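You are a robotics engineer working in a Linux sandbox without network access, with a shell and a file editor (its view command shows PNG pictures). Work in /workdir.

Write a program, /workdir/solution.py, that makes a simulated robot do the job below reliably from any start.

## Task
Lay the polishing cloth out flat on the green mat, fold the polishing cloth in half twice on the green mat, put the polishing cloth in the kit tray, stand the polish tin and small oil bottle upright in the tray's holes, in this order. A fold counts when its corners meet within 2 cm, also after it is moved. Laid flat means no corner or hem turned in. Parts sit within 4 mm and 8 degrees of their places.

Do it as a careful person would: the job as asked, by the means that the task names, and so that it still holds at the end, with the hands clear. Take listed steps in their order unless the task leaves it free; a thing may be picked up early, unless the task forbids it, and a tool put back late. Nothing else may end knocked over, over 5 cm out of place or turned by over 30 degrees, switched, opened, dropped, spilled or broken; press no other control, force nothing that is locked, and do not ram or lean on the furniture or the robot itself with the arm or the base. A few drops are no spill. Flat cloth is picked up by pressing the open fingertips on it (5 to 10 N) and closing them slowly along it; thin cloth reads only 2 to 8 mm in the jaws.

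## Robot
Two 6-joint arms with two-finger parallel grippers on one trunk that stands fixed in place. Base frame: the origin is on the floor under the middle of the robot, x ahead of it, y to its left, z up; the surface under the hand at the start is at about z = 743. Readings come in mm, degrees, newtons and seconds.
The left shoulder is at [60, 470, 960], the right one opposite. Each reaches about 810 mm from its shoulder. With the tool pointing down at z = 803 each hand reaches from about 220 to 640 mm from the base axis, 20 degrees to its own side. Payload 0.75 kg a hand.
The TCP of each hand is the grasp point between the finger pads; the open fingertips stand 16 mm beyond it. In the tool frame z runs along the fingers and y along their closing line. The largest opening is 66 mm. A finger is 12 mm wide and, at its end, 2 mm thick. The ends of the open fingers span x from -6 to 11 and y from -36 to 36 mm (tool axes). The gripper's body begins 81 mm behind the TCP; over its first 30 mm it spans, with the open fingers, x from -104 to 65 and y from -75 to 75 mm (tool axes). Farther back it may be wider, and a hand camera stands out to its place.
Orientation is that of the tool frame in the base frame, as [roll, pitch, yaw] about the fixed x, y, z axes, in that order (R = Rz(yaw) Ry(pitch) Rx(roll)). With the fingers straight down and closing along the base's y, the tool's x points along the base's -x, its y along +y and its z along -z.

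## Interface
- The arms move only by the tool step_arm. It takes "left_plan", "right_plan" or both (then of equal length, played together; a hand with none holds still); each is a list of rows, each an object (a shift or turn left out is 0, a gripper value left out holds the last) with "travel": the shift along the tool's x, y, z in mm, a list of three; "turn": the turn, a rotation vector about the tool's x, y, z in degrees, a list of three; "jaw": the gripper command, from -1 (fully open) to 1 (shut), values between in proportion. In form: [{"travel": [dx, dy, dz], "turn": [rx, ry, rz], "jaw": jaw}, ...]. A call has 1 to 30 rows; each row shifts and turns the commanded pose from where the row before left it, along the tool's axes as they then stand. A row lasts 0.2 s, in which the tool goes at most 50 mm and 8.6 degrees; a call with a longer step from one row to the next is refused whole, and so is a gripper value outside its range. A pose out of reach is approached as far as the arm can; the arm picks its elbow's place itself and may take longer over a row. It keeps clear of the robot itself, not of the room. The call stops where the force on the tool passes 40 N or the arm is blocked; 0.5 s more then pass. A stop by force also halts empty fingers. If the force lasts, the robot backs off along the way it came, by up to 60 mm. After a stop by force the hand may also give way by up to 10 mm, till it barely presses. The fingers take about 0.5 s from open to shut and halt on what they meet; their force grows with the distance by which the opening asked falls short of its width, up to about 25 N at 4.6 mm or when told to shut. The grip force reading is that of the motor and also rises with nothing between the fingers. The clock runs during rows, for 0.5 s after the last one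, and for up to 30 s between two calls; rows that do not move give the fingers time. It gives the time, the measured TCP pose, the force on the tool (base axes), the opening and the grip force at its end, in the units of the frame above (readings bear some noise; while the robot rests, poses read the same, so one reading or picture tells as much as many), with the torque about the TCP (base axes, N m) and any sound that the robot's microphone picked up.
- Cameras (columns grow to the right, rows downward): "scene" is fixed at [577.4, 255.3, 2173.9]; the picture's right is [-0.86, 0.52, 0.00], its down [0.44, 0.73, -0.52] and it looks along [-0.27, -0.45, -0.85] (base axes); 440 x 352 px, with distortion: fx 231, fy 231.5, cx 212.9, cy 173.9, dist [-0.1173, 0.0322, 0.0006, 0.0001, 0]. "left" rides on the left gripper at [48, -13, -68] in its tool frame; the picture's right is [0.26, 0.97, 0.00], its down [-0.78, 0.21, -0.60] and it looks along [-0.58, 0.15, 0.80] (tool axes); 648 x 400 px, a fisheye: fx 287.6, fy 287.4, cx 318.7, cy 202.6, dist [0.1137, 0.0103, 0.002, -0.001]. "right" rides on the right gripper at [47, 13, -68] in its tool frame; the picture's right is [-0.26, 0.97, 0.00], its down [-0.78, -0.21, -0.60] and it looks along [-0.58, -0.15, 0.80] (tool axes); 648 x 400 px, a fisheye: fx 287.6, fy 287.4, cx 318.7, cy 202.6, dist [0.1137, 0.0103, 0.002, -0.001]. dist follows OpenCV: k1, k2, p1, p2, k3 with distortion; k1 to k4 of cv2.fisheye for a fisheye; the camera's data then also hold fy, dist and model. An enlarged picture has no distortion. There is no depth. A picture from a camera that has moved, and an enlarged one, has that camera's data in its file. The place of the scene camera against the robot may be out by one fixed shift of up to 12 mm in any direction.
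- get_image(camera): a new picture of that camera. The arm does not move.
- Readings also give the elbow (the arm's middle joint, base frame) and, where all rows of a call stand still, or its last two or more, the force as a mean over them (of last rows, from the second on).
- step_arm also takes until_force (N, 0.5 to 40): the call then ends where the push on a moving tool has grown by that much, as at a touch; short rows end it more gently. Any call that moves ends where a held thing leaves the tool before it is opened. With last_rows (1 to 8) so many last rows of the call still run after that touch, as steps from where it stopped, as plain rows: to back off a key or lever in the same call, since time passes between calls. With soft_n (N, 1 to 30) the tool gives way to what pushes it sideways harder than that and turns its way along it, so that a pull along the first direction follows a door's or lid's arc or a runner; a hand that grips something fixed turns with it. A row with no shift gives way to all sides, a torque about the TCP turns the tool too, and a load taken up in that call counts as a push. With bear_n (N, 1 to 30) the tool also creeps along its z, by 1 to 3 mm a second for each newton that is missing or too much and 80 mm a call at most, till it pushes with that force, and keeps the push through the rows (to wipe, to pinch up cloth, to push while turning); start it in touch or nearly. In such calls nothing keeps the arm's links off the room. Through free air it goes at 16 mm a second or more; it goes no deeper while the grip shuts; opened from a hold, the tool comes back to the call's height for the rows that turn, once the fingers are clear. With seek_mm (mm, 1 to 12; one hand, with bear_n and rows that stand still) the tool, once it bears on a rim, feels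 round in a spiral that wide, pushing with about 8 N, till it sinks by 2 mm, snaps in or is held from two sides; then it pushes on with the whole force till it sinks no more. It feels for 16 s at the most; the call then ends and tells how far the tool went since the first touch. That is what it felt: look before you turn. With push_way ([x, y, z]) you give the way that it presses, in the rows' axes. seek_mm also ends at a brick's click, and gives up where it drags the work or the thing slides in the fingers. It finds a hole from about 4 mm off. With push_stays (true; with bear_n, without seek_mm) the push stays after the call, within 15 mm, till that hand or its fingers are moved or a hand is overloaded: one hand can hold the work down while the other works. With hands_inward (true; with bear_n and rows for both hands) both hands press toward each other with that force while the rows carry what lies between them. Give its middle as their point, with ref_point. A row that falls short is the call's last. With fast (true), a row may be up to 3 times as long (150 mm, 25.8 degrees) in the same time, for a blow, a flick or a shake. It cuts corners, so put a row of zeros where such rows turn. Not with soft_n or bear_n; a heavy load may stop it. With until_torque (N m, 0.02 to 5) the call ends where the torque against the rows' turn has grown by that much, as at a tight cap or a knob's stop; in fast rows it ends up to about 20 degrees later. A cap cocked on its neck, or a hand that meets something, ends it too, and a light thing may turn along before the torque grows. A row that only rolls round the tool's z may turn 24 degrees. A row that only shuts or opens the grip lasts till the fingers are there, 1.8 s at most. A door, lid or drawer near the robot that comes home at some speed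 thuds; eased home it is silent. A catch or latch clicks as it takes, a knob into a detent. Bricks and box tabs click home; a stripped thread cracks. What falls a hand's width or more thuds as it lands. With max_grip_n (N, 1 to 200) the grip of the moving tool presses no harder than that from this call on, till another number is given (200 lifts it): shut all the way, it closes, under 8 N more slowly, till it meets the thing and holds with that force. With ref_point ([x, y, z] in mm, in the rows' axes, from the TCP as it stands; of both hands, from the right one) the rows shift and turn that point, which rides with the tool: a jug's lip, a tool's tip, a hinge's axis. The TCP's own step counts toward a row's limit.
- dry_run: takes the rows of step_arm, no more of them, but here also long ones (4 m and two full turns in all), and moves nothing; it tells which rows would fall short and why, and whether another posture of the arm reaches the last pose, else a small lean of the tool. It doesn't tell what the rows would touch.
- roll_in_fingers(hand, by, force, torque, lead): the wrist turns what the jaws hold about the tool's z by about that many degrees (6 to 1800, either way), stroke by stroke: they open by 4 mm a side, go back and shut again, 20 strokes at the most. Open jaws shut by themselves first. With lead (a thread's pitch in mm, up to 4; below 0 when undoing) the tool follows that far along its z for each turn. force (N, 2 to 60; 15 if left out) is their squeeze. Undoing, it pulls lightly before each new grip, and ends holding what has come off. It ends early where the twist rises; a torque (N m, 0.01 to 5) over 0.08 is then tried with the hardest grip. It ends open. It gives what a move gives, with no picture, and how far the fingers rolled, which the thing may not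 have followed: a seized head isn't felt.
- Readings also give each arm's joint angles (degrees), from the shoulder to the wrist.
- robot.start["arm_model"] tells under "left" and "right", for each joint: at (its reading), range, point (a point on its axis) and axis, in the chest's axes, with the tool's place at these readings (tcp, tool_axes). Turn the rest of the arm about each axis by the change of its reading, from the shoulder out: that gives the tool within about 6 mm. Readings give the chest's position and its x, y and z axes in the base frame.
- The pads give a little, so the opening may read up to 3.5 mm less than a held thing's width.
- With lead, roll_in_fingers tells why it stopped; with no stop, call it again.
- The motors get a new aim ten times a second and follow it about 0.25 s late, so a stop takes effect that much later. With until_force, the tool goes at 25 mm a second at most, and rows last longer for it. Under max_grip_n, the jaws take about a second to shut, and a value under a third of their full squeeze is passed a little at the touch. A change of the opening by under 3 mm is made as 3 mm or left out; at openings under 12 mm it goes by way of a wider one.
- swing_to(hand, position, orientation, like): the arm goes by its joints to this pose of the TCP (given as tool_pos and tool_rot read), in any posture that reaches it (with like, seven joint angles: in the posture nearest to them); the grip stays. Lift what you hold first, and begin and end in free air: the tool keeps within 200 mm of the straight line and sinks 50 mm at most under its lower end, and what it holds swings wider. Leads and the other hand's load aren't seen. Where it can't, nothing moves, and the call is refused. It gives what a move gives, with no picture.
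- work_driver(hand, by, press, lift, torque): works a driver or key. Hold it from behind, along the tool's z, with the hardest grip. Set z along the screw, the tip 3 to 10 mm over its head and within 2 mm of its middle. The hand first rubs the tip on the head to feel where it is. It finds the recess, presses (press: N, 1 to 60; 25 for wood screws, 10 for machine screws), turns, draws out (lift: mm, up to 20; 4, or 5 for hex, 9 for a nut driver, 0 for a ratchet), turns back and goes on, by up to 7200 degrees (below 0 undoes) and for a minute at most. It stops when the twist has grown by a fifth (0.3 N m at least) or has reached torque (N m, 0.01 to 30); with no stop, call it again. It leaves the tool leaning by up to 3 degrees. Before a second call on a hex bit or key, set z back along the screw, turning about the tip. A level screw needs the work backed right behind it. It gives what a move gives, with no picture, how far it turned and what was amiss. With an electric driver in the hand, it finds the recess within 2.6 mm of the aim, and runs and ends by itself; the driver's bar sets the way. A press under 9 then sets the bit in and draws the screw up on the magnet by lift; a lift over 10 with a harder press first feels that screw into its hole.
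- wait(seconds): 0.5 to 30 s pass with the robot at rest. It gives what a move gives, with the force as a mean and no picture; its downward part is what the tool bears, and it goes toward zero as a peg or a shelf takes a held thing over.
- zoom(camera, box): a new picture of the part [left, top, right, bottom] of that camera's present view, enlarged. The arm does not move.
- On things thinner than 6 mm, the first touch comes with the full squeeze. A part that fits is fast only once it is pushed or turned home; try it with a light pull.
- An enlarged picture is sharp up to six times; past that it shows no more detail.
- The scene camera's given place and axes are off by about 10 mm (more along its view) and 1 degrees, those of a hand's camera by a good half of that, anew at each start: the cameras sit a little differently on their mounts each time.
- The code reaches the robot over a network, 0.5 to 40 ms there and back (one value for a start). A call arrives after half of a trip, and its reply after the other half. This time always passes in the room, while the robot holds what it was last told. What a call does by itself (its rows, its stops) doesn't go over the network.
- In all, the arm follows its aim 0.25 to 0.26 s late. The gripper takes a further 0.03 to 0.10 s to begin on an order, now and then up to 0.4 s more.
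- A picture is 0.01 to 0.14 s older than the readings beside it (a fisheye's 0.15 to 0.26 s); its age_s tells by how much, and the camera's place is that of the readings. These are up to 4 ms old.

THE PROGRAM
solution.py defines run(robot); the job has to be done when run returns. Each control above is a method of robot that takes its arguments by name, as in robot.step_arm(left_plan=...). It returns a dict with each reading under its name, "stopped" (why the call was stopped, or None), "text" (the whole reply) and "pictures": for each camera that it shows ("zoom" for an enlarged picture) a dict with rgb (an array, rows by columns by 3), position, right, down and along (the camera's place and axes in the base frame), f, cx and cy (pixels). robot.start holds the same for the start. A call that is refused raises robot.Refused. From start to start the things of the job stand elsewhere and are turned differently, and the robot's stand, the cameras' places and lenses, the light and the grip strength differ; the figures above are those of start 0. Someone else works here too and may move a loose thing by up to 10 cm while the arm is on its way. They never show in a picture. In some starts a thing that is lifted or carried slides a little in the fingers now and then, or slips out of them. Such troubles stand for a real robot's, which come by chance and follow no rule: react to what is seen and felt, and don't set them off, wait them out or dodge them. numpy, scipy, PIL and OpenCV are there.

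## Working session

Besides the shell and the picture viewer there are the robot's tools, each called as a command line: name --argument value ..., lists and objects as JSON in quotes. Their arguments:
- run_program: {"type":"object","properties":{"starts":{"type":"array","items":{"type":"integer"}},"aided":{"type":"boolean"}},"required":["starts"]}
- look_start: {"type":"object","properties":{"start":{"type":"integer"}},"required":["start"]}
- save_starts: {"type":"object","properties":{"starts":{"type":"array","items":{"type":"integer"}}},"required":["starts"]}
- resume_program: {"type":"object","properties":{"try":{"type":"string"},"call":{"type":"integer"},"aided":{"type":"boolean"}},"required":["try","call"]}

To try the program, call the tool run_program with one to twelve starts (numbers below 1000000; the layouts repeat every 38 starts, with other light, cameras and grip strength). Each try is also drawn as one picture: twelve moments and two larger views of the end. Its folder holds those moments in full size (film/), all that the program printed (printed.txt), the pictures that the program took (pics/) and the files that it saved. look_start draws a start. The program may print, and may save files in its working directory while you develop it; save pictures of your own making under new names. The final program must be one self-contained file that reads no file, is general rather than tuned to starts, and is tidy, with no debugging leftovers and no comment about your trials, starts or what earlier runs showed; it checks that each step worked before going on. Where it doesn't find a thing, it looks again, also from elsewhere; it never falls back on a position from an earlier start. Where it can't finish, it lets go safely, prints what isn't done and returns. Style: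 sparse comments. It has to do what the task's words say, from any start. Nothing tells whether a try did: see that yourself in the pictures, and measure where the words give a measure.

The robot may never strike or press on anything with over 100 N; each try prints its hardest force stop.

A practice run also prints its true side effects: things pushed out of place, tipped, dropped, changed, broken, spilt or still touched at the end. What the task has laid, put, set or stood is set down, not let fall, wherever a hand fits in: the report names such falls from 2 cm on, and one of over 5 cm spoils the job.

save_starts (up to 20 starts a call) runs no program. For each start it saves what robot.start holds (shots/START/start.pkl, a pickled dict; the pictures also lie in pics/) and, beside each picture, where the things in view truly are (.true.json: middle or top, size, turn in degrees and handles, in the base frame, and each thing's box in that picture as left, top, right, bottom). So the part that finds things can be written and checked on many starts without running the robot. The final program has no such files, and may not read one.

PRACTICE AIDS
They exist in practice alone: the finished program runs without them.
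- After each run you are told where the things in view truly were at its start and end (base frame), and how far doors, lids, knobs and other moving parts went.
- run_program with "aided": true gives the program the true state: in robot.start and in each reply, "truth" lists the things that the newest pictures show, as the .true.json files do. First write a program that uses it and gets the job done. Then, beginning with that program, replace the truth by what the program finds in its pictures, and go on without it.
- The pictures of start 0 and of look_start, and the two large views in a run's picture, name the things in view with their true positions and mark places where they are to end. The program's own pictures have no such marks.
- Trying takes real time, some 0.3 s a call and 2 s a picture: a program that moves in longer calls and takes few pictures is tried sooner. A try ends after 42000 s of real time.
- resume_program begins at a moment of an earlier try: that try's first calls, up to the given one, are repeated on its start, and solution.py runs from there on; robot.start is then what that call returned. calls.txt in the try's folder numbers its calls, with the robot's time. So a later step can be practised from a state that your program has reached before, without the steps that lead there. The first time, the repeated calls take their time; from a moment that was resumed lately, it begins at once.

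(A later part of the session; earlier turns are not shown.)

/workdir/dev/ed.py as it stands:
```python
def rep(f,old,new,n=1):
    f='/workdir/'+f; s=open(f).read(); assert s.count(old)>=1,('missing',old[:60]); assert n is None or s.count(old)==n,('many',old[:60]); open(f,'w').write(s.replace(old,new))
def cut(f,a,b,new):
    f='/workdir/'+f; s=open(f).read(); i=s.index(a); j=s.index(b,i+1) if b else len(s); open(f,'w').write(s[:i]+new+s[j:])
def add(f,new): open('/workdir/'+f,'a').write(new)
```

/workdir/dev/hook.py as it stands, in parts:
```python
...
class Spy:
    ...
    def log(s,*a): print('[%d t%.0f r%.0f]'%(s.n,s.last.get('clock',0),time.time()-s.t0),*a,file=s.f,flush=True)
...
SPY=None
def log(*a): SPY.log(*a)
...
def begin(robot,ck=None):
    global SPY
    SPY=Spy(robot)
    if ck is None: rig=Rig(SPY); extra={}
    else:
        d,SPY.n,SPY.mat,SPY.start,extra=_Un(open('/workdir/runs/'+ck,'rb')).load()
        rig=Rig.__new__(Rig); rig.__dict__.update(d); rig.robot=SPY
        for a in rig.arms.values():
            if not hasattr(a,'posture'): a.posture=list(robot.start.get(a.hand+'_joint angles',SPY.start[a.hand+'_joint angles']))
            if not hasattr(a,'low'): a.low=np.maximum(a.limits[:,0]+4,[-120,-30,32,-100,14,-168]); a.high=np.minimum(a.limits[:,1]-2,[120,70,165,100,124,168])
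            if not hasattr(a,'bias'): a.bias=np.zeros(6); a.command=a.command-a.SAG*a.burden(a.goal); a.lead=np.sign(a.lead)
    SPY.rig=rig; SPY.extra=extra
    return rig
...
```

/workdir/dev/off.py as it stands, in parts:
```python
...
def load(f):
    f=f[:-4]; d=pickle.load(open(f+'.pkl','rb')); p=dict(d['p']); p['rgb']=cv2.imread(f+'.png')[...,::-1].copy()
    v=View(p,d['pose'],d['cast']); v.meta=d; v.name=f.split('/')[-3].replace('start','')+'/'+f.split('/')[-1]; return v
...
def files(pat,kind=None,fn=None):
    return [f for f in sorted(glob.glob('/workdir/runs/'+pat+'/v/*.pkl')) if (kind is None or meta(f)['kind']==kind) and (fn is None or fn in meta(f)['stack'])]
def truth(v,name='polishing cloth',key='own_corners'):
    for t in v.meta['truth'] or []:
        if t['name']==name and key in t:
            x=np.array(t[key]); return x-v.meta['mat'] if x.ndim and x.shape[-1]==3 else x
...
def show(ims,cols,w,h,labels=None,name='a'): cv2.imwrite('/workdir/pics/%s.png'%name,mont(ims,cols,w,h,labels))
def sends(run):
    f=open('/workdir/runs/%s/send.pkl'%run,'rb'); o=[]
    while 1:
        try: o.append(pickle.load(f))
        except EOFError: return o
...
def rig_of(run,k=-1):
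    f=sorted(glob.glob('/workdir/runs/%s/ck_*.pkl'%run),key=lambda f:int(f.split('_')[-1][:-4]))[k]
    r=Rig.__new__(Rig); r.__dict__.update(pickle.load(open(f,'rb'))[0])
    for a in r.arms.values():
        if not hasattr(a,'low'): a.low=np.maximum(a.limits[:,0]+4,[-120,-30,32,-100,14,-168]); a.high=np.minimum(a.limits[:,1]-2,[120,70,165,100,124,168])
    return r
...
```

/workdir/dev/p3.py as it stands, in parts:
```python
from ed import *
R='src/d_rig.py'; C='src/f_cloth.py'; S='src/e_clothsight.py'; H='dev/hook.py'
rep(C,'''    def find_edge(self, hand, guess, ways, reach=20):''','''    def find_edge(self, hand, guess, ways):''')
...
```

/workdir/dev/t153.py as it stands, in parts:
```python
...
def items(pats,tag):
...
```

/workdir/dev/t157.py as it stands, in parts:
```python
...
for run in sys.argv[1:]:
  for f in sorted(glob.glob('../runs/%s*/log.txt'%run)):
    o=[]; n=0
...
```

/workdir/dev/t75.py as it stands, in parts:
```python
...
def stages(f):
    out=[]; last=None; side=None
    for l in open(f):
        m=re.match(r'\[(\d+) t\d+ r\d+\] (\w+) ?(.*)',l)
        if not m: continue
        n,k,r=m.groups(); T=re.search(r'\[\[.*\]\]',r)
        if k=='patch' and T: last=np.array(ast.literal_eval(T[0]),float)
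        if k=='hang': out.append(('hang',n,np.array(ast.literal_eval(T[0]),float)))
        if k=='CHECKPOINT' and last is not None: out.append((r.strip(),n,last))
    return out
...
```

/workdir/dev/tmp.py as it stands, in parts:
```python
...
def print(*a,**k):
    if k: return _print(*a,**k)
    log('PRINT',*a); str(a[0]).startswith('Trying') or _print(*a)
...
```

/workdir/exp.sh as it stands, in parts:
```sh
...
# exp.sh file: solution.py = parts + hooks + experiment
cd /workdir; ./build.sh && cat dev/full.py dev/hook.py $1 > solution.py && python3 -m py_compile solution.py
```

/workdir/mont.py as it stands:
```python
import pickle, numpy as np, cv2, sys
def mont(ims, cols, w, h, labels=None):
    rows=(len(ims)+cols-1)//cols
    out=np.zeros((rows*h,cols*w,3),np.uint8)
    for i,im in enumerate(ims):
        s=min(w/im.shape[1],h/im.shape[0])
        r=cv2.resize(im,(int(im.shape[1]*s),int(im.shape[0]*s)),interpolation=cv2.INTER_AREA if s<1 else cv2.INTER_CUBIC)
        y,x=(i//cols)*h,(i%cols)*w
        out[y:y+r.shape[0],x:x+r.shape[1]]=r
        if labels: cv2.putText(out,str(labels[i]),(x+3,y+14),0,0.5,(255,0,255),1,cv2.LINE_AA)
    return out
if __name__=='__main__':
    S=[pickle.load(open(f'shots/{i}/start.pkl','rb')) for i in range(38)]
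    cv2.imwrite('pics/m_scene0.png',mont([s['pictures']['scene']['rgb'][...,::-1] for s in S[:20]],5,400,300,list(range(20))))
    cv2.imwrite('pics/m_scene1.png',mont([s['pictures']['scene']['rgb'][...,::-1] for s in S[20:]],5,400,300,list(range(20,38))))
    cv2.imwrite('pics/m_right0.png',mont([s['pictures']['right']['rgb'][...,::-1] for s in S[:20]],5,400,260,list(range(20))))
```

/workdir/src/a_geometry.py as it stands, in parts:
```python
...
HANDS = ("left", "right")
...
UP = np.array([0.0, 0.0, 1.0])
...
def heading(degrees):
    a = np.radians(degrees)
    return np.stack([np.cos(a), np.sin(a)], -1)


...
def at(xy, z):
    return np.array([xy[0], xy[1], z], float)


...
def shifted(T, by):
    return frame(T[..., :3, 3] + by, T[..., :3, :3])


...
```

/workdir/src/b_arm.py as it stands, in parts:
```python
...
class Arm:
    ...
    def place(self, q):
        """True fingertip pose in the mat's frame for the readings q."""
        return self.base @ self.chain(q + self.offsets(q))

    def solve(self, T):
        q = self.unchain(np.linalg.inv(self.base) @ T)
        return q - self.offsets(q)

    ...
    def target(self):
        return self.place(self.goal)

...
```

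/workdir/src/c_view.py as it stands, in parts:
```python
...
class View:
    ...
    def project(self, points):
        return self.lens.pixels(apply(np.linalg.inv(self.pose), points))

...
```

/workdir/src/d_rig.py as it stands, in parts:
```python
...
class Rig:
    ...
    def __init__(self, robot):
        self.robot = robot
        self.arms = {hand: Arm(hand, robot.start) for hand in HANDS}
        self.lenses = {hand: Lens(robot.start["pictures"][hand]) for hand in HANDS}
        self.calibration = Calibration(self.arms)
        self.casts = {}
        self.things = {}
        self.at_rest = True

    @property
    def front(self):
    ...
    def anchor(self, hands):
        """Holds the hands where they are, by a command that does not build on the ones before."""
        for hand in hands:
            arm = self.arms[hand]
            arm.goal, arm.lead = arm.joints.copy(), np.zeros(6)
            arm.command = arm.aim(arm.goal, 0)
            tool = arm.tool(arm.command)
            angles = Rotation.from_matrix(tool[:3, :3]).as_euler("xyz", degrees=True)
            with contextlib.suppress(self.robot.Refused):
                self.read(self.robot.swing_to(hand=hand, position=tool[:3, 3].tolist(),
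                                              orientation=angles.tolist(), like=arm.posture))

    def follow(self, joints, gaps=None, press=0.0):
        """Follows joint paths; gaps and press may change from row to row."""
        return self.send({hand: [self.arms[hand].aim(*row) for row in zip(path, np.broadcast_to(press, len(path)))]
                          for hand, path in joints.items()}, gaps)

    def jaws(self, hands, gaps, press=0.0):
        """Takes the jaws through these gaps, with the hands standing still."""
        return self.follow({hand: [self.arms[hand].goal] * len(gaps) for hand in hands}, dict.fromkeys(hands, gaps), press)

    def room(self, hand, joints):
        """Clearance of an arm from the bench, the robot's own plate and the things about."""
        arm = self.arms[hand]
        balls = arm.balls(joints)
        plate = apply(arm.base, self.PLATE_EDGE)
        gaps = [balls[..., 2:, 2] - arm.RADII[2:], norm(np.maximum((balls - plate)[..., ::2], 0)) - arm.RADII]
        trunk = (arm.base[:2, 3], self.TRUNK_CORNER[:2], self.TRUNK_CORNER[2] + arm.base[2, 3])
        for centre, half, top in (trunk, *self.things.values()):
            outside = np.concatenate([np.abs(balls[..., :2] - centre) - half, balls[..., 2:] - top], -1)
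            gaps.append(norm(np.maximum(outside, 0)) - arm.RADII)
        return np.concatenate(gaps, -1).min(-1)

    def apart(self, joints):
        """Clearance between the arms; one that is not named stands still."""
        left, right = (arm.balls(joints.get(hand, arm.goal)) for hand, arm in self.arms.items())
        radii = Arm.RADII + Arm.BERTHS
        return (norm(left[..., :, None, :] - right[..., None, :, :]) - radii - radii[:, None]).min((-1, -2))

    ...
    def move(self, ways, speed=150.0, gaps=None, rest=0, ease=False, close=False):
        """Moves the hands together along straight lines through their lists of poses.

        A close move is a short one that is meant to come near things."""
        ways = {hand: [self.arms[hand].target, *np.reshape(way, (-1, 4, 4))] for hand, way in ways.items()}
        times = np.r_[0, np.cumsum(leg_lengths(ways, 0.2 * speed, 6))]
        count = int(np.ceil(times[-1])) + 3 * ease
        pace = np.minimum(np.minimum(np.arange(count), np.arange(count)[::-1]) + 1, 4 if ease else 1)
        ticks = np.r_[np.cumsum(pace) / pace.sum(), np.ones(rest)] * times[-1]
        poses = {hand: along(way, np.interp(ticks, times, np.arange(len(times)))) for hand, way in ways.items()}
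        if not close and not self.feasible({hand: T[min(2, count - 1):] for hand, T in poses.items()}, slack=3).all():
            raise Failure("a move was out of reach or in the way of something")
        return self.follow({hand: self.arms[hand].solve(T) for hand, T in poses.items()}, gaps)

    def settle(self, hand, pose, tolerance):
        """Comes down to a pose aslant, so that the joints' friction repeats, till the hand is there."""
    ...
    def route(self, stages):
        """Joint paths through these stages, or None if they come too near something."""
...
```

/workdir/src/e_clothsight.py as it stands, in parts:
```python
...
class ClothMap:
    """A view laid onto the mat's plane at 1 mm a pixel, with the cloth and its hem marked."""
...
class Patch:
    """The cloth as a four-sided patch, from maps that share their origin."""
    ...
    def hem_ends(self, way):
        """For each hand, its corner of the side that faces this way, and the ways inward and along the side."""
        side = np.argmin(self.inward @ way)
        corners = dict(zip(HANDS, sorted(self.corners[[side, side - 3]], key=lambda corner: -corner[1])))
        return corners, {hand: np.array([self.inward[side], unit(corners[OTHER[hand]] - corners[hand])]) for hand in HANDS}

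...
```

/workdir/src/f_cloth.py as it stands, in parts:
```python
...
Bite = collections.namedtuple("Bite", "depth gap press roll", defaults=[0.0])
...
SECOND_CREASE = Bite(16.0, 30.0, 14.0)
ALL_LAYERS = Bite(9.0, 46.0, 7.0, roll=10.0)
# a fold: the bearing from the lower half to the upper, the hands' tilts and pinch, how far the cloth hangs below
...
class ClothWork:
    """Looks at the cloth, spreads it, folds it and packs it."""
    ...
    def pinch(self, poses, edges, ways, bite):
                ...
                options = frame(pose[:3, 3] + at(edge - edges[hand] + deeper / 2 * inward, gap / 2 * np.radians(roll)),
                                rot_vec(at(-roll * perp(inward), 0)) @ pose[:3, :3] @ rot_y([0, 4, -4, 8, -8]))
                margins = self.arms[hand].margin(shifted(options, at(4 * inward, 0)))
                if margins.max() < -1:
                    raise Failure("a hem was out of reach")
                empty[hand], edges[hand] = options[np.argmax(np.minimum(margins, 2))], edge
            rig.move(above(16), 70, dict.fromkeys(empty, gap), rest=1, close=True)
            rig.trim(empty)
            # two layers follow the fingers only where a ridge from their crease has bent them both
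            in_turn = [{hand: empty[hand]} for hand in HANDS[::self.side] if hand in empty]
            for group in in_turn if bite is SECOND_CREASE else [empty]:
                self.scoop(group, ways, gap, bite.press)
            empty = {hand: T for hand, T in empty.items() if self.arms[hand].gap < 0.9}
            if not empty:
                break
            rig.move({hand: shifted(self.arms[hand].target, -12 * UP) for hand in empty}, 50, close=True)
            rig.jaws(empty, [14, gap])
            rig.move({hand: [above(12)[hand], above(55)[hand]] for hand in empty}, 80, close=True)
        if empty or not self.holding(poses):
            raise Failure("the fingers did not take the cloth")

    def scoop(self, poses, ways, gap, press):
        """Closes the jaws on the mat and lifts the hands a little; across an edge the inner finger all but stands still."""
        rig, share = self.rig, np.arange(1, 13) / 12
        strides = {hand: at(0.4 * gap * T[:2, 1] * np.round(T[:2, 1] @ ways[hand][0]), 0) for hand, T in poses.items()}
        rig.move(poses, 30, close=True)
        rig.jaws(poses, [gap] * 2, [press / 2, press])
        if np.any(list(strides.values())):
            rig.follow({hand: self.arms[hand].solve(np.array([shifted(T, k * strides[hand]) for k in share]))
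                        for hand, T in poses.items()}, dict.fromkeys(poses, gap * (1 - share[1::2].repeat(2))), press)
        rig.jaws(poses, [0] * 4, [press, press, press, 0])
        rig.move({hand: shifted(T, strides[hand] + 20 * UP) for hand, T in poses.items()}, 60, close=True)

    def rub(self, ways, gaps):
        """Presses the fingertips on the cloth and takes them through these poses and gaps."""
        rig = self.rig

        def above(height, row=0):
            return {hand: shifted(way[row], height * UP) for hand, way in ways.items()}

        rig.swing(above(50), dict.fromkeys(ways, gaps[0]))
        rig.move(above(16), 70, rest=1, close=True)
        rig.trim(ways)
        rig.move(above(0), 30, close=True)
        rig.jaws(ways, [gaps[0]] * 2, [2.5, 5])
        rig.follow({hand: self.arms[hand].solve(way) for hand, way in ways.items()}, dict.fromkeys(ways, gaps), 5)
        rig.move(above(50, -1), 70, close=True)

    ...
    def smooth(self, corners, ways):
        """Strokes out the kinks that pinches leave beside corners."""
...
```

```bash
cd /workdir/dev && cat > p1.py <<'E'
from ed import *
f='src/f_cloth.py'
cut(f,'            # two layers follow','            empty = {hand: T for','''            if bite is SECOND_CREASE and len(empty) == 2:
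                # the lower layer follows the fingers only once a ridge from the first crease has bent it
                near = HANDS[int(self.side < 0)]
                self.scoop({near: empty[near]}, ways, gap, bite.press)
            self.scoop(empty, ways, gap, bite.press)
''')
rep(f,'        rig.jaws(poses, [gap] * 2, [press / 2, press])\n','        rig.bear(poses, press)\n')
rep(f,'        rig.jaws(ways, [gaps[0]] * 2, [2.5, 5])\n','        rig.bear(ways, 5)\n')
rep(f,'Bite(9.0, 46.0, 7.0, roll=10.0)','Bite(5.0, 40.0, 7.0, roll=8.0)')
f='src/d_rig.py'
rep(f,'''    def room(self, hand, joints):''','''    def bear(self, hands, press):
        """Presses down where the hands stand."""
        self.follow({hand: [self.arms[hand].goal] * 2 for hand in hands}, press=[press / 2, press])

    def room(self, hand, joints):''')
rep(f,'''        return self.follow({hand: self.arms[hand].solve(T) for hand, T in poses.items()}, gaps)

    def settle''','''        stop = self.follow({hand: self.arms[hand].solve(T) for hand, T in poses.items()}, gaps)
        if not stop:
            self.recover(hand for hand in ways if self.arms[hand].target[2, 3] > 14)
        return stop

    def recover(self, hands):
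        """An anchor on the mat may leave the command some way off; in free air that shows and is made good."""
        for hand in self.anchored.intersection(hands):
            arm = self.arms[hand]
            self.anchored.remove(hand)
            if (arm.pose - arm.target)[2, 3] > 5:
                arm.command = arm.command + arm.joints - arm.goal

    def settle''')
rep(f,'''does not build on the ones before."""
''','''does not build on the ones before."""
        self.anchored.update(hands)
''')
rep(f,'''        self.at_rest = True

    @property''','''        self.anchored = set()
        self.at_rest = True

    @property''')
rep('dev/hook.py',"rig.robot=SPY\n","rig.robot=SPY; rig.anchored=set()\n")
E
python3 p1.py; cat t124.py; for s in 114 116; do echo == $s; grep -E "patch|pinch|lay_out|trail|PRINT|stroke" ../runs/165_start$s/log.txt | sed -E 's/array//g; s/ t[0-9]+ r[0-9]+//; s/\. / /g; s/\.\]/]/g; s/, / /g' | cut -c1-170; done
```

```text
from off import *
ims=[];lab=[]
for a in sys.argv[1:]:
    run,n=a.split(':'); run=run.replace('_','_start')
    for f in [f for f in files(run) if int(n)-2<int(f.split('/')[-1][:4])<=int(n)]:
        v=load(f); S=ClothMap(v,truth(v).mean(0)); im=v.rgb[...,::-1].copy()
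        pts=np.argwhere(shrink(S.cloth,9)&(S.hem>.7))+S.origin
        for u in v.project(np.c_[pts,np.full(len(pts),2)])[::3]: cv2.circle(im,(int(u[0]),int(u[1])),0,(255,0,0),-1)
        ims.append(im); lab.append(v.name+' %d'%len(pts))
show(ims,4,480,360,lab)
== 114
[52] patch u14.95 [133 289 182 117] b [ 8 21 21 14] r23 s56 a0.24 k39 [ 8 30 51 88] [[-6 93 8] [31 -16 1] [118 -86 4] [-21 45 6]] 0.24
[77] pinch (None [1.6 1.2] [('l' [-29 22 2] -110 18) ('r' [121 -110 4] -103 35)] 'W11')
[85] PRINT Trying again: the cloth slipped or an arm was stopped
[101] patch u3.56 [276 317 306 327] b [5 3 2 2] r3 s35 a0.89 k-2 [100 100 100   6] [[95 139 2] [46 -178 1] [-182 -143 5] [-203 164 10]] 0.88
[125] pinch (None [1.6 1.2] [('l' [88 106 3] -79 29) ('r' [48 -149 1] 78 6)] 'W22')
[132] lay_out (None 292 273 [26.0 26.4])
[142] patch u2.42 [297 329 298 320] b [3 5 3 2] r4 s5 a0.92 k-2 [100   3 100 100] [[-205 169 5] [-209 -148 3] [64 -156 1] [85 157 1]] 0.9
[165] pinch (None [1.6 1.2] [('l' [-200 140 1] -83 1) ('r' [-204 -120 1] 89 1)] 'W22')
[172] lay_out (None 272 275 [25.7 26.0])
[178] patch u2.42 [300 331 303 322] b [3 4 3 2] r8 s5 a0.93 k-1 [ 92   3  95 100] [[-199 160 1] [-197 -158 14] [75 -167 1] [93 148 1]] 0.93
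[184] stroke None
[190] stroke None
[196] stroke None
[202] stroke None
[208] patch u2.42 [297 327 303 323] b [3 3 3 3] r5 s5 a0.92 k-4 [100   3 100 100] [[-200 157 1] [-199 -164 8] [77 -169 1] [91 147 1]] 0.92
[218] pinch (None [63.9 1.6] [('r' [-196 -145 1] 82 1)] 'W1')
[220] trail None
[233] patch u11.50 [165 333 165 333] b [10 20  3 20] r66 s34 a0.35 k0 [75  7 96 18] [[-75 -31 1] [-172 -157 1] [5 8 1] [111 12 1]] 0.36
[254] pinch (None [1.9 1.6] [('l' [74 58 3] -51 30) ('r' [-110 -4 1] 128 1)] 'W11')
[261] lay_out (None 268 244 [26.0 26.0])
[271] patch u6.27 [238 297 343 316] b [14 13  7 12] r22 s16 a0.81 k-63 [89 78 44 50] [[-195 -50 1] [-30 -169 2] [100 42 1] [-167 158 1]] 0.79
[305] pinch (None [2.2 1.9] [('l' [-205 -101 2] -89 18) ('r' [-27 -193 1] 151 1)] 'W11')
[312] lay_out (None 216 199 [26.0 26.0])
[322] patch u2.70 [325 335 307 294] b [13  9  8 18] r22 s17 a0.91 k16 [86 40 90 89] [[-164 150 10] [-191 -86 1] [66 -121 1] [60 178 1]] 0.88
[354] pinch (None [1.6 1.6] [('l' [-216 100 2] -103 12) ('r' [-213 -94 2] 90 12)] 'W11')
[361] lay_out (None 204 204 [25.7 26.0])
[361] PRINT Stopped: enough Not done: fold the polishing cloth and put it in the tray; stand the polish tin in its hole; stand the small oil bottle in its hole.
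== 116
[48] patch u17.38 [ 83 247 121 195] b [10  5 13 28] r28 s51 a0.19 k-2 [46 38 35 31] [[-46 84 2] [-13 -15 1] [116 -91 1] [-52 40 6]] 0.19
[69] pinch (None [1.7 65.9] [('l' [-50 26 1] -102 1)] 'W1')
[71] trail None
[84] patch u12.26 [154 320 154 320] b [37 20  2 19] r74 s59 a0.30 k0 [89 57 59 38] [[94 -23 11] [46 -56 2] [37 -12 2] [-157 174 3]] 0.29
[94] pinch (None [2.0 1.8] [('l' [-68 120 1] -14 1) ('r' [82 -30 3] 30 30)] 'W11')
[98] PRINT Trying again: the cloth slipped or an arm was stopped
[113] patch u12.94 [145 215 351 275] b [ 6 17 13 14] r18 s100 a0.50 k-75 [73 75 63 15] [[67 124 17] [155 107 1] [176 180 1] [-59 216 21]] 0.49
[123] pinch (None [1.8 65.9] [('l' [175 218 2] -88 17)] 'W1')
[125] trail None
[138] patch u14.42 [124 257 133 287] b [14 20  4 19] r22 s24 a0.29 k-94 [31 65 70 35] [[63 -56 38] [-55 92 1] [-142 107 6] [-16 56 4]] 0.29
[159] pinch (None [1.8 2.1] [('l' [-108 163 1] 26 1) ('r' [64 -47 3] 91 29)] 'W11')
[170] lay_out (None 312 352 [25.8 25.8])
[180] patch u8.83 [308 318 308 318] b [ 5 15 11 24] r124 s99 a0.57 k0 [ 71 100  36  27] [[-209 -161 11] [-38 46 2] [-128 185 1] [51 -9 1]] 0.56
[193] pinch (None [2.0 2.1] [('l' [38 -25 3] -102 29) ('r' [-79 -132 1] 25 6)] 'W21')
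[199] lay_out (None 176 165 [25.8 26.3])
[209] patch u6.90 [306 285 331 229] b [13 12  2 16] r19 s34 a0.76 k-33 [49 96 97 88] [[-78 -114 21] [80 -107 1] [97 118 9] [-215 79 16]] 0.74
[219] pinch (None [1.8 1.8] [('l' [98 86 2] -89 12) ('r' [102 -104 3] 88 23)] 'W22')
[225] lay_out (None 232 210 [25.8 25.8])
[235] patch u5.05 [317 324 327 321] b [25  3 18  4] r35 s66 a0.96 k-14 [86 95 97 86] [[115 -219 5] [-119 -137 3] [-188 123 1] [112 76 1]] 0.94
[258] pinch (None [1.5 1.7] [('l' [132 58 3] -80 29) ('r' [117 -191 2] 82 12)] 'W12')
[264] lay_out (None 268 260 [26.3 26.3])
[270] patch u2.15 [324 325 324 326] b [ 6  2  2 14] r8 s14 a1.00 k16 [100 100 100 100] [[-179 -173 4] [141 -149 1] [128 171 3] [-174 135 11]] 0.98
[293] pinch (None [1.7 1.7] [('l' [127 139 2] -86 12) ('r' [137 -117 3] 75 29)] 'W22')
[299] PRINT Trying again: the cloth slipped or an arm was stopped
[314] patch u7.22 [335 279 335 279] b [30  2 14 12] r101 s79 a0.50 k0 [95 77 61 74] [[137 -313 1] [-120 -197 9] [93 -80 12] [178 -47 1]] 0.49
[324] pinch (None [1.5 1.7] [('l' [129 -32 4] -18 36) ('r' [205 -233 3] 53 29)] 'W21')
[330] lay_out (None 292 245 [26.0 26.5])
[340] patch u9.05 [380 219 199 352] b [20 12  7  4] r30 s73 a0.70 k86 [98 90 23 35] [[-111 -212 1] [118 -8 1] [-59 84 1] [-130 50 13]] 0.69
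[363] pinch (None [1.8 1.7] [('l' [122 2 3] -45 30) ('r' [-91 -189 1] 49 1)] 'W12')
[371] lay_out (None 312 295 [25.9 25.6])
[371] PRINT Stopped: enough Not done: fold the polishing cloth and put it in the tray; stand the polish tin in its hole; stand the small oil bottle in its hole.
```

```bash
cd /workdir/dev && cat > t162.py <<'E'
from off import *
import re
def top(v,h=290):
    g=np.mgrid[h:-h:-1.25,h:-h:-1.25]; P=np.c_[g[0].ravel(),g[1].ravel(),np.full(g[0].size,2.)]
    u=v.project(P).reshape(*g[0].shape,2).astype(np.float32); return cv2.remap(v.rgb[...,::-1],u[...,0],u[...,1],cv2.INTER_LINEAR)
def px(p,h=290): return int((h-p[1])/1.25),int((h-p[0])/1.25)
if __name__=='__main__':
  ims=[];lab=[]
  for a in sys.argv[1:]:
    run,lo,hi=a.split(':'); run=run.replace('_','_start')
    for l in open('../runs/%s/log.txt'%run):
        m=re.match(r'\[(\d+) t\d+ r\d+\] (\w+) ?(.*)',l)
        if not m or not int(lo)<=int(m[1])<=int(hi): continue
        if m[2]=='patch':
            f=glob.glob('../runs/%s/v/%04d_*.pkl'%(run,int(m[1])))
            if f: ims.append(top(load(f[0]))); lab.append(run[-3:]+' '+m[1]+' '+m[3].split()[0])
        if m[2]=='pinch' and ims:
            for h,x,y in re.findall(r"\('(\w)', \[(-?\d+), (-?\d+)",m[3]): cv2.circle(ims[-1],px((int(x),int(y))),7,(255,0,0) if h=='l' else (0,0,255),2)
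        if m[2]=='PRINT' and ims: lab[-1]+=' FAIL'
  show(ims,5,340,340,lab)
E
python3 t162.py 165_114:0:400 165_116:0:400
```

```text
(no output)
```

View /workdir/pics/a.png

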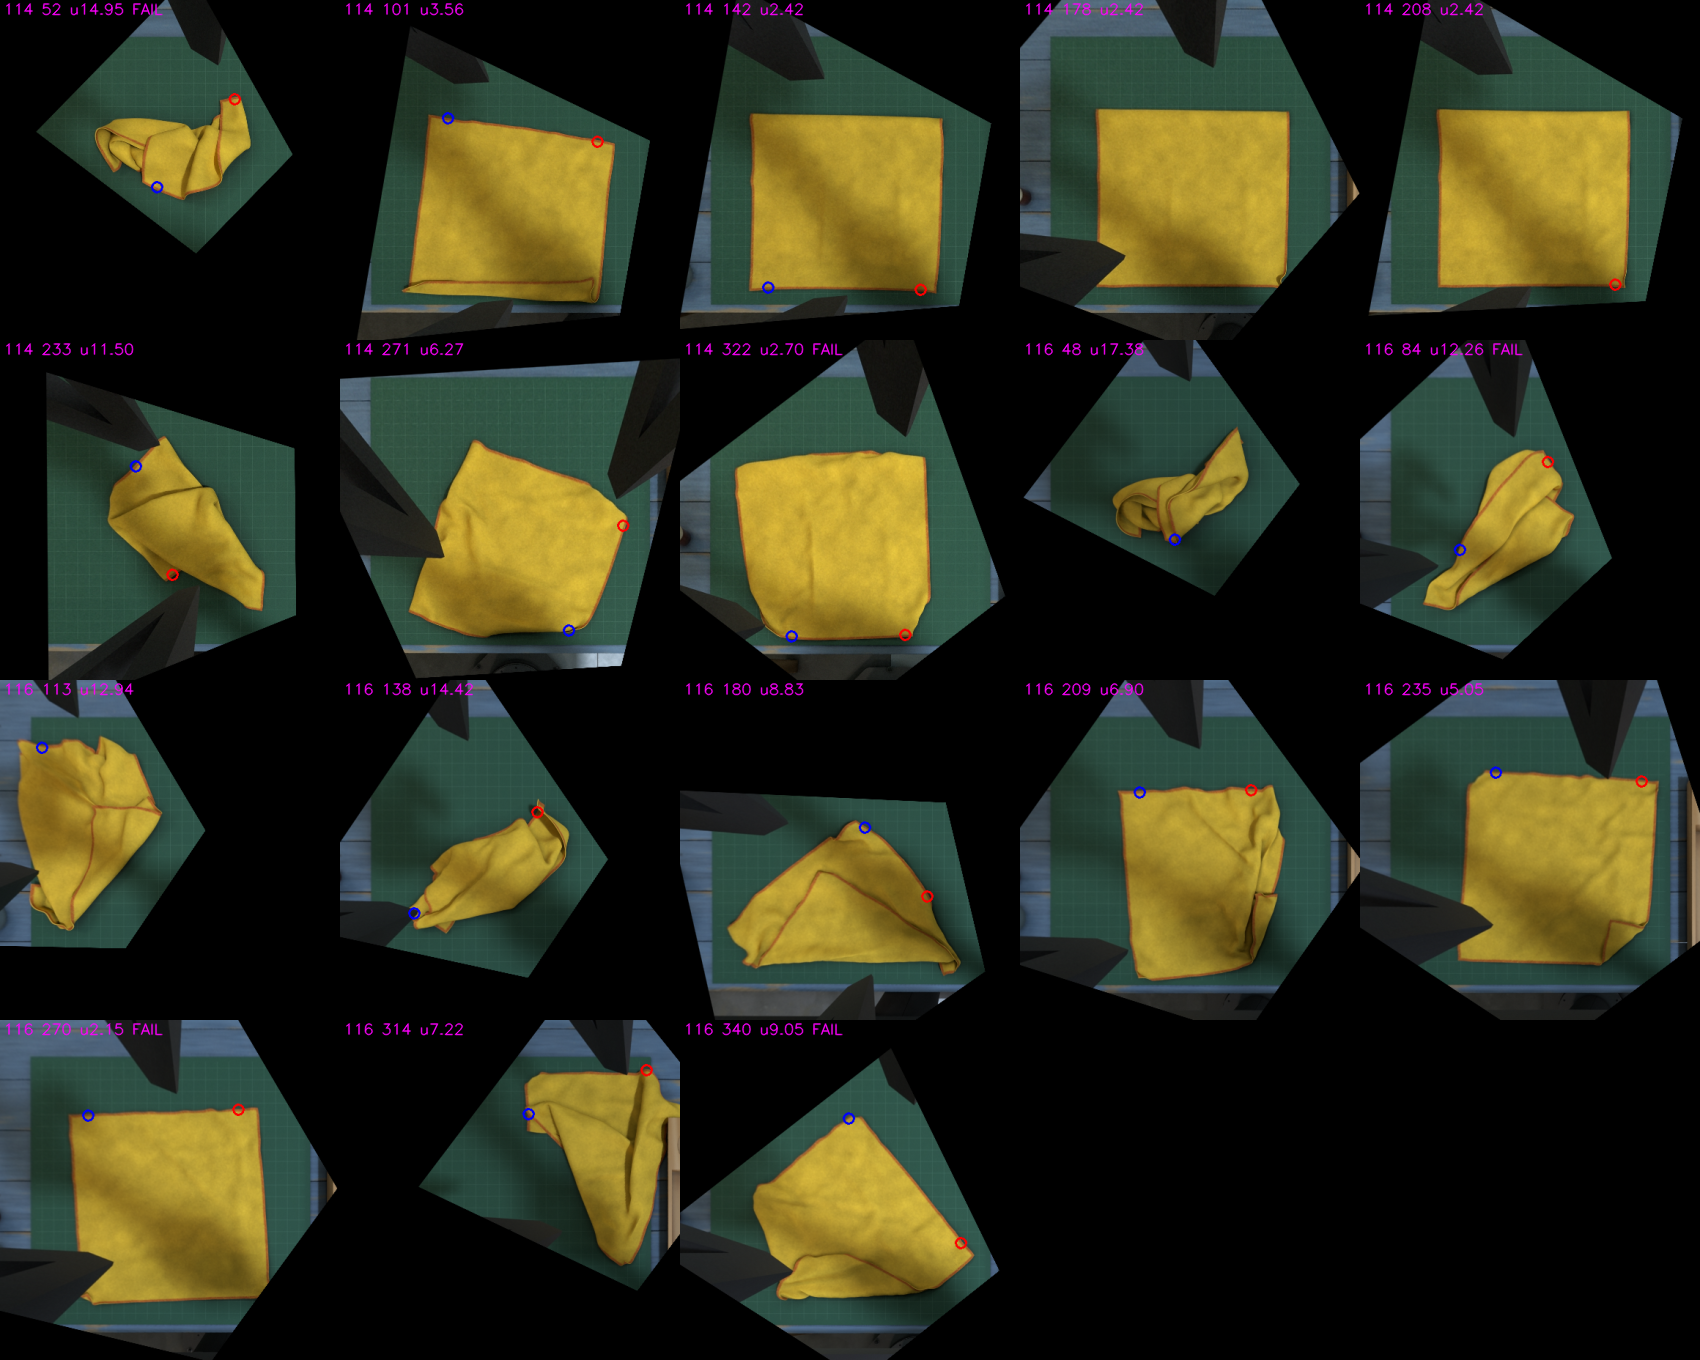

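```bash
cd /workdir/dev && sed -i 's/show(ims,5,340,340,lab)/show(ims,6,300,300,lab)/' t162.py && python3 t162.py 158_102:210:540 158_104:305:550 158_105:240:530 158_108:375:540
```

```text
(no output)
```

View /workdir/pics/a.png

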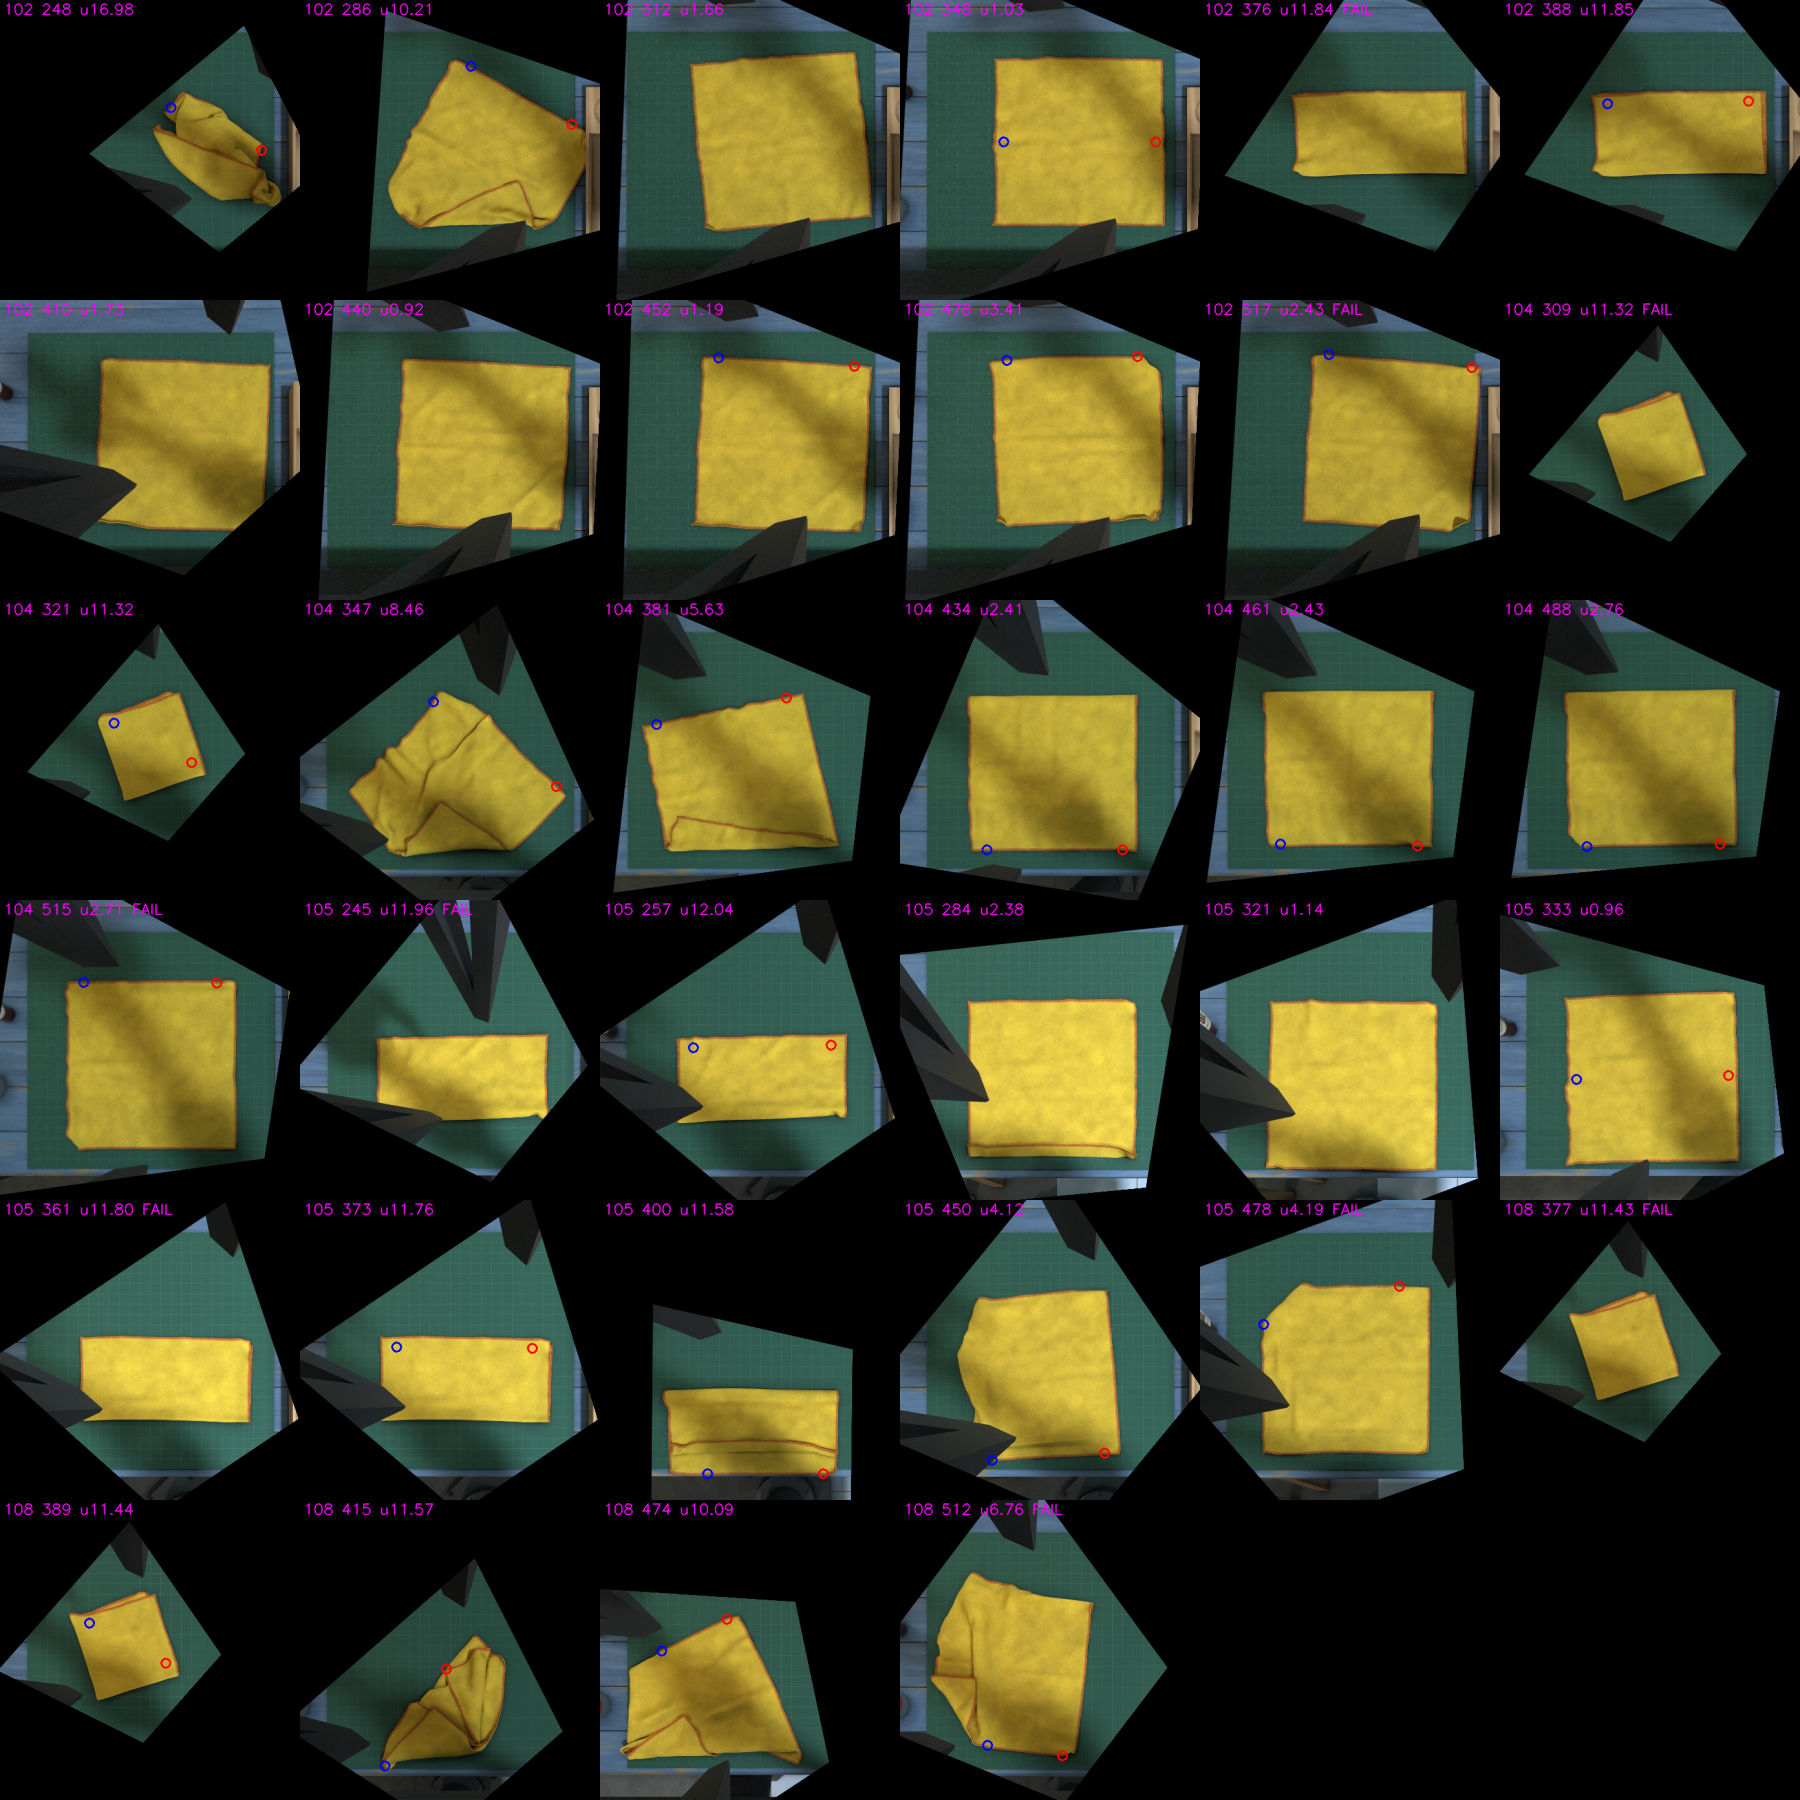

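```bash
cd /workdir/dev && cat > t163.py <<'E'
from off import *
import re
np.set_printoptions(precision=0)
for run in sys.argv[1:]:
  for f in sorted(glob.glob('../runs/%s*/log.txt'%run)):
    name=f.split('/')[2]; S=None
    for l in open(f):
        m=re.match(r'\[(\d+) t\d+ r\d+\] PRINT Trying again: (.*)',l)
        if m and not re.search('did not meet|came apart|come to lie|did not take',m[2]):
            S=S or sends(name); Q=[d for d in S if d['n']<=int(m[1])]; ns=sorted({d['n'] for d in Q})[-3:]
            print(name[-3:],m[1],m[2][:17],[b for b in Q[-1]['by'] if len(b)>2][:3],*[' '.join('%.1f'%d['gap'] for d in Q if d['n']==n)+'*'*any(d['stop'] for d in Q if d['n']==n)+';' for n in ns],[(d['T'][:3,3],d['F']) for d in Q if d['n']==ns[-1]].__repr__().replace('array','').replace('.','').replace(' ',''),Q[-1]['stop'][11:60])
E
python3 t163.py 148 158 165; sed -n '/^class Spots/,/^class Patch/p' ../src/e_clothsight.py
```

```text
101 156 the cloth slipped ['attempt', 'lay_out', 'carry'] 1.5 0.4; 1.5 0.4; 1.5 0.1; [(([-192,82,11]),([4,-4,-2])),(([-192,-200,11]),([0,2,2]))] 
101 465 no clear way for  ['smooth', 'stroke', 'rub'] 9.3 9.9; 63.9 63.5; 64.0 63.6; [(([-166,43,51]),([1,2,-4])),(([-170,-197,50]),([-1,-2,-4]))] 
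103 64 the cloth slipped ['attempt', 'lay_out', 'carry'] 1.0 1.3; 1.0 1.3; 0.2 0.5; [(([233,115,361]),([-13,6,-6])),(([233,-133,361]),([-12,-9,-3]))] 
103 255 the cloth slipped ['attempt', 'lay_out', 'carry'] 3.1; 3.1; 3.0 0.0*; [(([71,92,255]),([-2,1,-1])),(([115,-111,254]),([2,0,0]))] row 19 (right hand): the held thing left the tool
103 457 no clear way for  ['smooth', 'stroke', 'rub'] 10.6 9.5; 64.3 63.8; 64.4 64.0; [(([-143,115,50]),([-0,1,-3])),(([-146,-130,50]),([-1,0,-4]))] 
105 67 the cloth slipped ['attempt', 'lay_out', 'carry'] 1.6 7.3; 1.6 7.2; 1.5 0.0*; [(([-52,11,128]),([2,-3,-0])),(([-7,-125,128]),([-1,0,-0]))] row 10 (right hand): the held thing left the tool
107 165 the cloth slipped ['attempt', 'lay_out', 'carry'] 1.3 0.7; 1.3 0.7; 1.3 0.3; [(([-125,83,11]),([2,-4,2])),(([-125,-198,11]),([0,2,3]))] 
114 85 the cloth slipped ['attempt', 'lay_out', 'carry'] 1.6 0.6; 1.6 0.6; 1.6 0.0; [(([-192,144,11]),([2,-3,1])),(([-192,-147,11]),([4,6,0]))] 
116 98 the cloth slipped ['attempt', 'lay_out', 'carry'] 2.0 2.0; 2.0 1.8; 1.7 0.0*; [(([208,113,348]),([-5,4,-4])),(([221,-134,348]),([8,2,3]))] row 8 (right hand): the held thing left the tool;
116 299 the cloth slipped ['attempt', 'lay_out', 'carry'] 1.4 1.5; 1.5 1.5; 0.0 1.5*; [(([116,126,268]),([5,-2,2])),(([118,-146,268]),([-7,-4,-5]))] row 12 (left hand): the held thing left the tool;
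class Spots:
    """Places along a map's outline, graded by how likely a pinch there takes one hem alone."""

    PITCH = 4

    def __init__(self, sheet, other):
        self.sheet = sheet
        self.openness = min(sheet.area, other.area) / CLOTH ** 2
        ring, inward = sheet.outline()
        depths = np.arange(1, 5)[:, None, None]

        def nearby(values, size=13):
            return ndimage.uniform_filter1d(values.astype(float), size, mode="wrap")

        def angle(near, far):
            ahead, behind = (np.roll(ring, far * s, 0) - np.roll(ring, near * s, 0) for s in (-1, 1))
            return (bearing(behind) - bearing(ahead)) % 360

        hem = sheet.sample(sheet.hem, ring + depths * inward).max(0)
        bare = sheet.sample(sheet.bare, ring - (2 * depths + 4) * inward).mean(0)
        creases = np.clip(np.hypot(*np.gradient(blur(sheet.light, 1.0))) / 0.06 - 0.5, 0, 1)
        flaws = sheet.sample(np.where(sheet.cloth, np.maximum(sheet.hem, creases), 1),
                             ring + np.arange(8, 24, 2)[:, None, None] * inward).mean(0)
        raised = cKDTree(other.outline()[0]).query(ring)[0]
        grade = nearby(hem) * nearby(bare) * np.exp(-3 * nearby(flaws) - ((angle(0, 12) - 178) / 50) ** 2)
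        grade *= (0.25 + 0.75 * np.exp(-(nearby(raised) / 5) ** 2)) * (1 - nearby(other.sample(other.bare, ring + 5 * inward)))
        corner = nearby(hem, 41) * np.exp(-((angle(4, 18) - 88) / 30) ** 2)
        notch = np.clip((angle(2, 14) - 200) / 70, 0, 0.85)
        self.points, self.inward, self.hem, self.grade, self.corner, self.notch = (
            a[::self.PITCH] for a in (ring, inward, nearby(hem, 5), grade, corner, notch))

    def hold(self, index, sense):
        """A spot and the way inward; or the corner just behind it, and also the way along the hem."""
        point, inward = self.points[index], self.inward[index]
        ways = np.array([inward, -sense * perp(inward)])
        behind = self.corner.take(index - sense * np.arange(13), mode="wrap")
        beside = self.grade.take(index - sense * (np.argmax(behind) - 7), mode="wrap")
        cornered = behind.max() > 0.4 and beside > 0.5 * self.grade[index]
        corner = self.sheet.corner(point - np.argmax(behind) * self.PITCH * ways[1], ways, 10) if cornered else None
        return (point, ways[:1]) if corner is None else (corner, ways)

    def runs(self):
        """Pairs of spots that may share a hem: their indices, their distance along it, and their worth."""
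        count = len(self.points)
        first = np.arange(count)[:, None]
        steps = np.arange(min(count // 2, 380 // self.PITCH))
        last = (first + steps) % count
        hem = np.cumsum(self.hem[last], 1) / (steps + 1)
        breaks = np.roll(np.maximum.accumulate(np.maximum(self.corner, self.notch)[last] * (steps > 2), 1), 2, 1)
        length = np.broadcast_to(steps * self.PITCH, last.shape)
        worth = np.interp(length, [90, 200, 245, 270, 310, 380], [0, 0.6, 0.8, 1, 1, 0.6])
        worth *= np.abs(hem) ** 1.5 * (1 - breaks) * np.sqrt(np.abs(self.grade[first] * self.grade[last]))
        worth *= np.minimum(norm(self.points[last] - self.points[first]) / (length + 1), 1) ** (14 * max(self.openness - 0.27, 0))
        return np.broadcast_to(first, last.shape).ravel(), last.ravel(), length.ravel(), worth.ravel()


class Patch:
```

```bash
cd /workdir/dev && cat > t164.py <<'E'
from off import *
np.set_printoptions(precision=0)
for name,n in (('158_start101',465),('158_start103',457)):
    rig=rig_of(name); rig.anchored=set(); S=[d for d in sends(name) if d['n']<=n]
    for d in S[-2:]: rig.arms[d['h']].goal=d['goal']
    F=[f for f in files(name,'zoom') if int(f.split('/')[-1][:4])<=n][-2:]; V=[load(f) for f in F]; c=truth(V[0]).mean(0)
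    P=Patch([ClothMap(v,c) for v in V]); W=ClothWork(rig); got=[]
    W.rub=lambda ways,gaps:got.append({h:shifted(w[0],50*UP) for h,w in ways.items()})
    W.smooth(*P.hem_ends(heading(180)))
    T=got[-1]; E={h:rig.arms[h].solve(T[h]) for h in HANDS}
    for h in HANDS:
        a=rig.arms[h]; p=np.linspace(a.goal,E[h],12); print(h,a.goal,E[h],rig.room(h,p),a.place(p)[:,2,3])
    print(rig.apart({h:np.linspace(rig.arms[h].goal,E[h],12) for h in HANDS}))
    for up in (60,120,200):
        st=[{h:rig.arms[h].solve(shifted(X[h],at([up/3,0],up))) for h in HANDS} for X in ({h:rig.arms[h].target for h in HANDS},T)]+[E]
        print(up,rig.route(st) is not None,end=' ')
    print('home',rig.route([{h:a.solve(a.home) for h,a in rig.arms.items()}]) is not None)
E
python3 t164.py
```

```text
left [ 51.  27. 103.   3.  46. -41.] [ 51.  37.  84.   1.  66. -70.] [81. 83. 85. 84. 84. 84. 84. 83. 83. 83. 83. 82.] [51. 51. 51. 51. 51. 51. 51. 51. 51. 51. 51. 52.]
right [ 54.  30.  97.  -4.  53. -36.] [ 52.  38.  83.   0.  66. -71.] [74. 75. 76. 76. 77. 77. 78. 78. 79. 79. 80. 80.] [51. 51. 51. 51. 51. 51. 51. 51. 51. 51. 51. 52.]
[20. 15. 10.  6.  2. -1. -3. -5. -7. -8. -8. -8.]
60 False 120 False 200 False home True
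left [ 53.  24. 108.   2.  47. -37.] [ 50.  31.  96.   5.  59. -73.] [58. 60. 63. 66. 69. 72. 75. 77. 80. 83. 83. 82.] [50. 50. 50. 50. 51. 51. 51. 51. 51. 51. 51. 52.]
right [ 56.  30.  97.   1.  54. -31.] [ 53.  37.  84.   5.  67. -67.] [55. 58. 61. 64. 67. 69. 72. 75. 78. 81. 83. 82.] [50. 51. 51. 51. 51. 51. 51. 51. 51. 51. 51. 52.]
[13.  9.  6.  3.  1. -1. -3. -4. -4. -4. -4. -3.]
60 False 120 False 200 False home True
```

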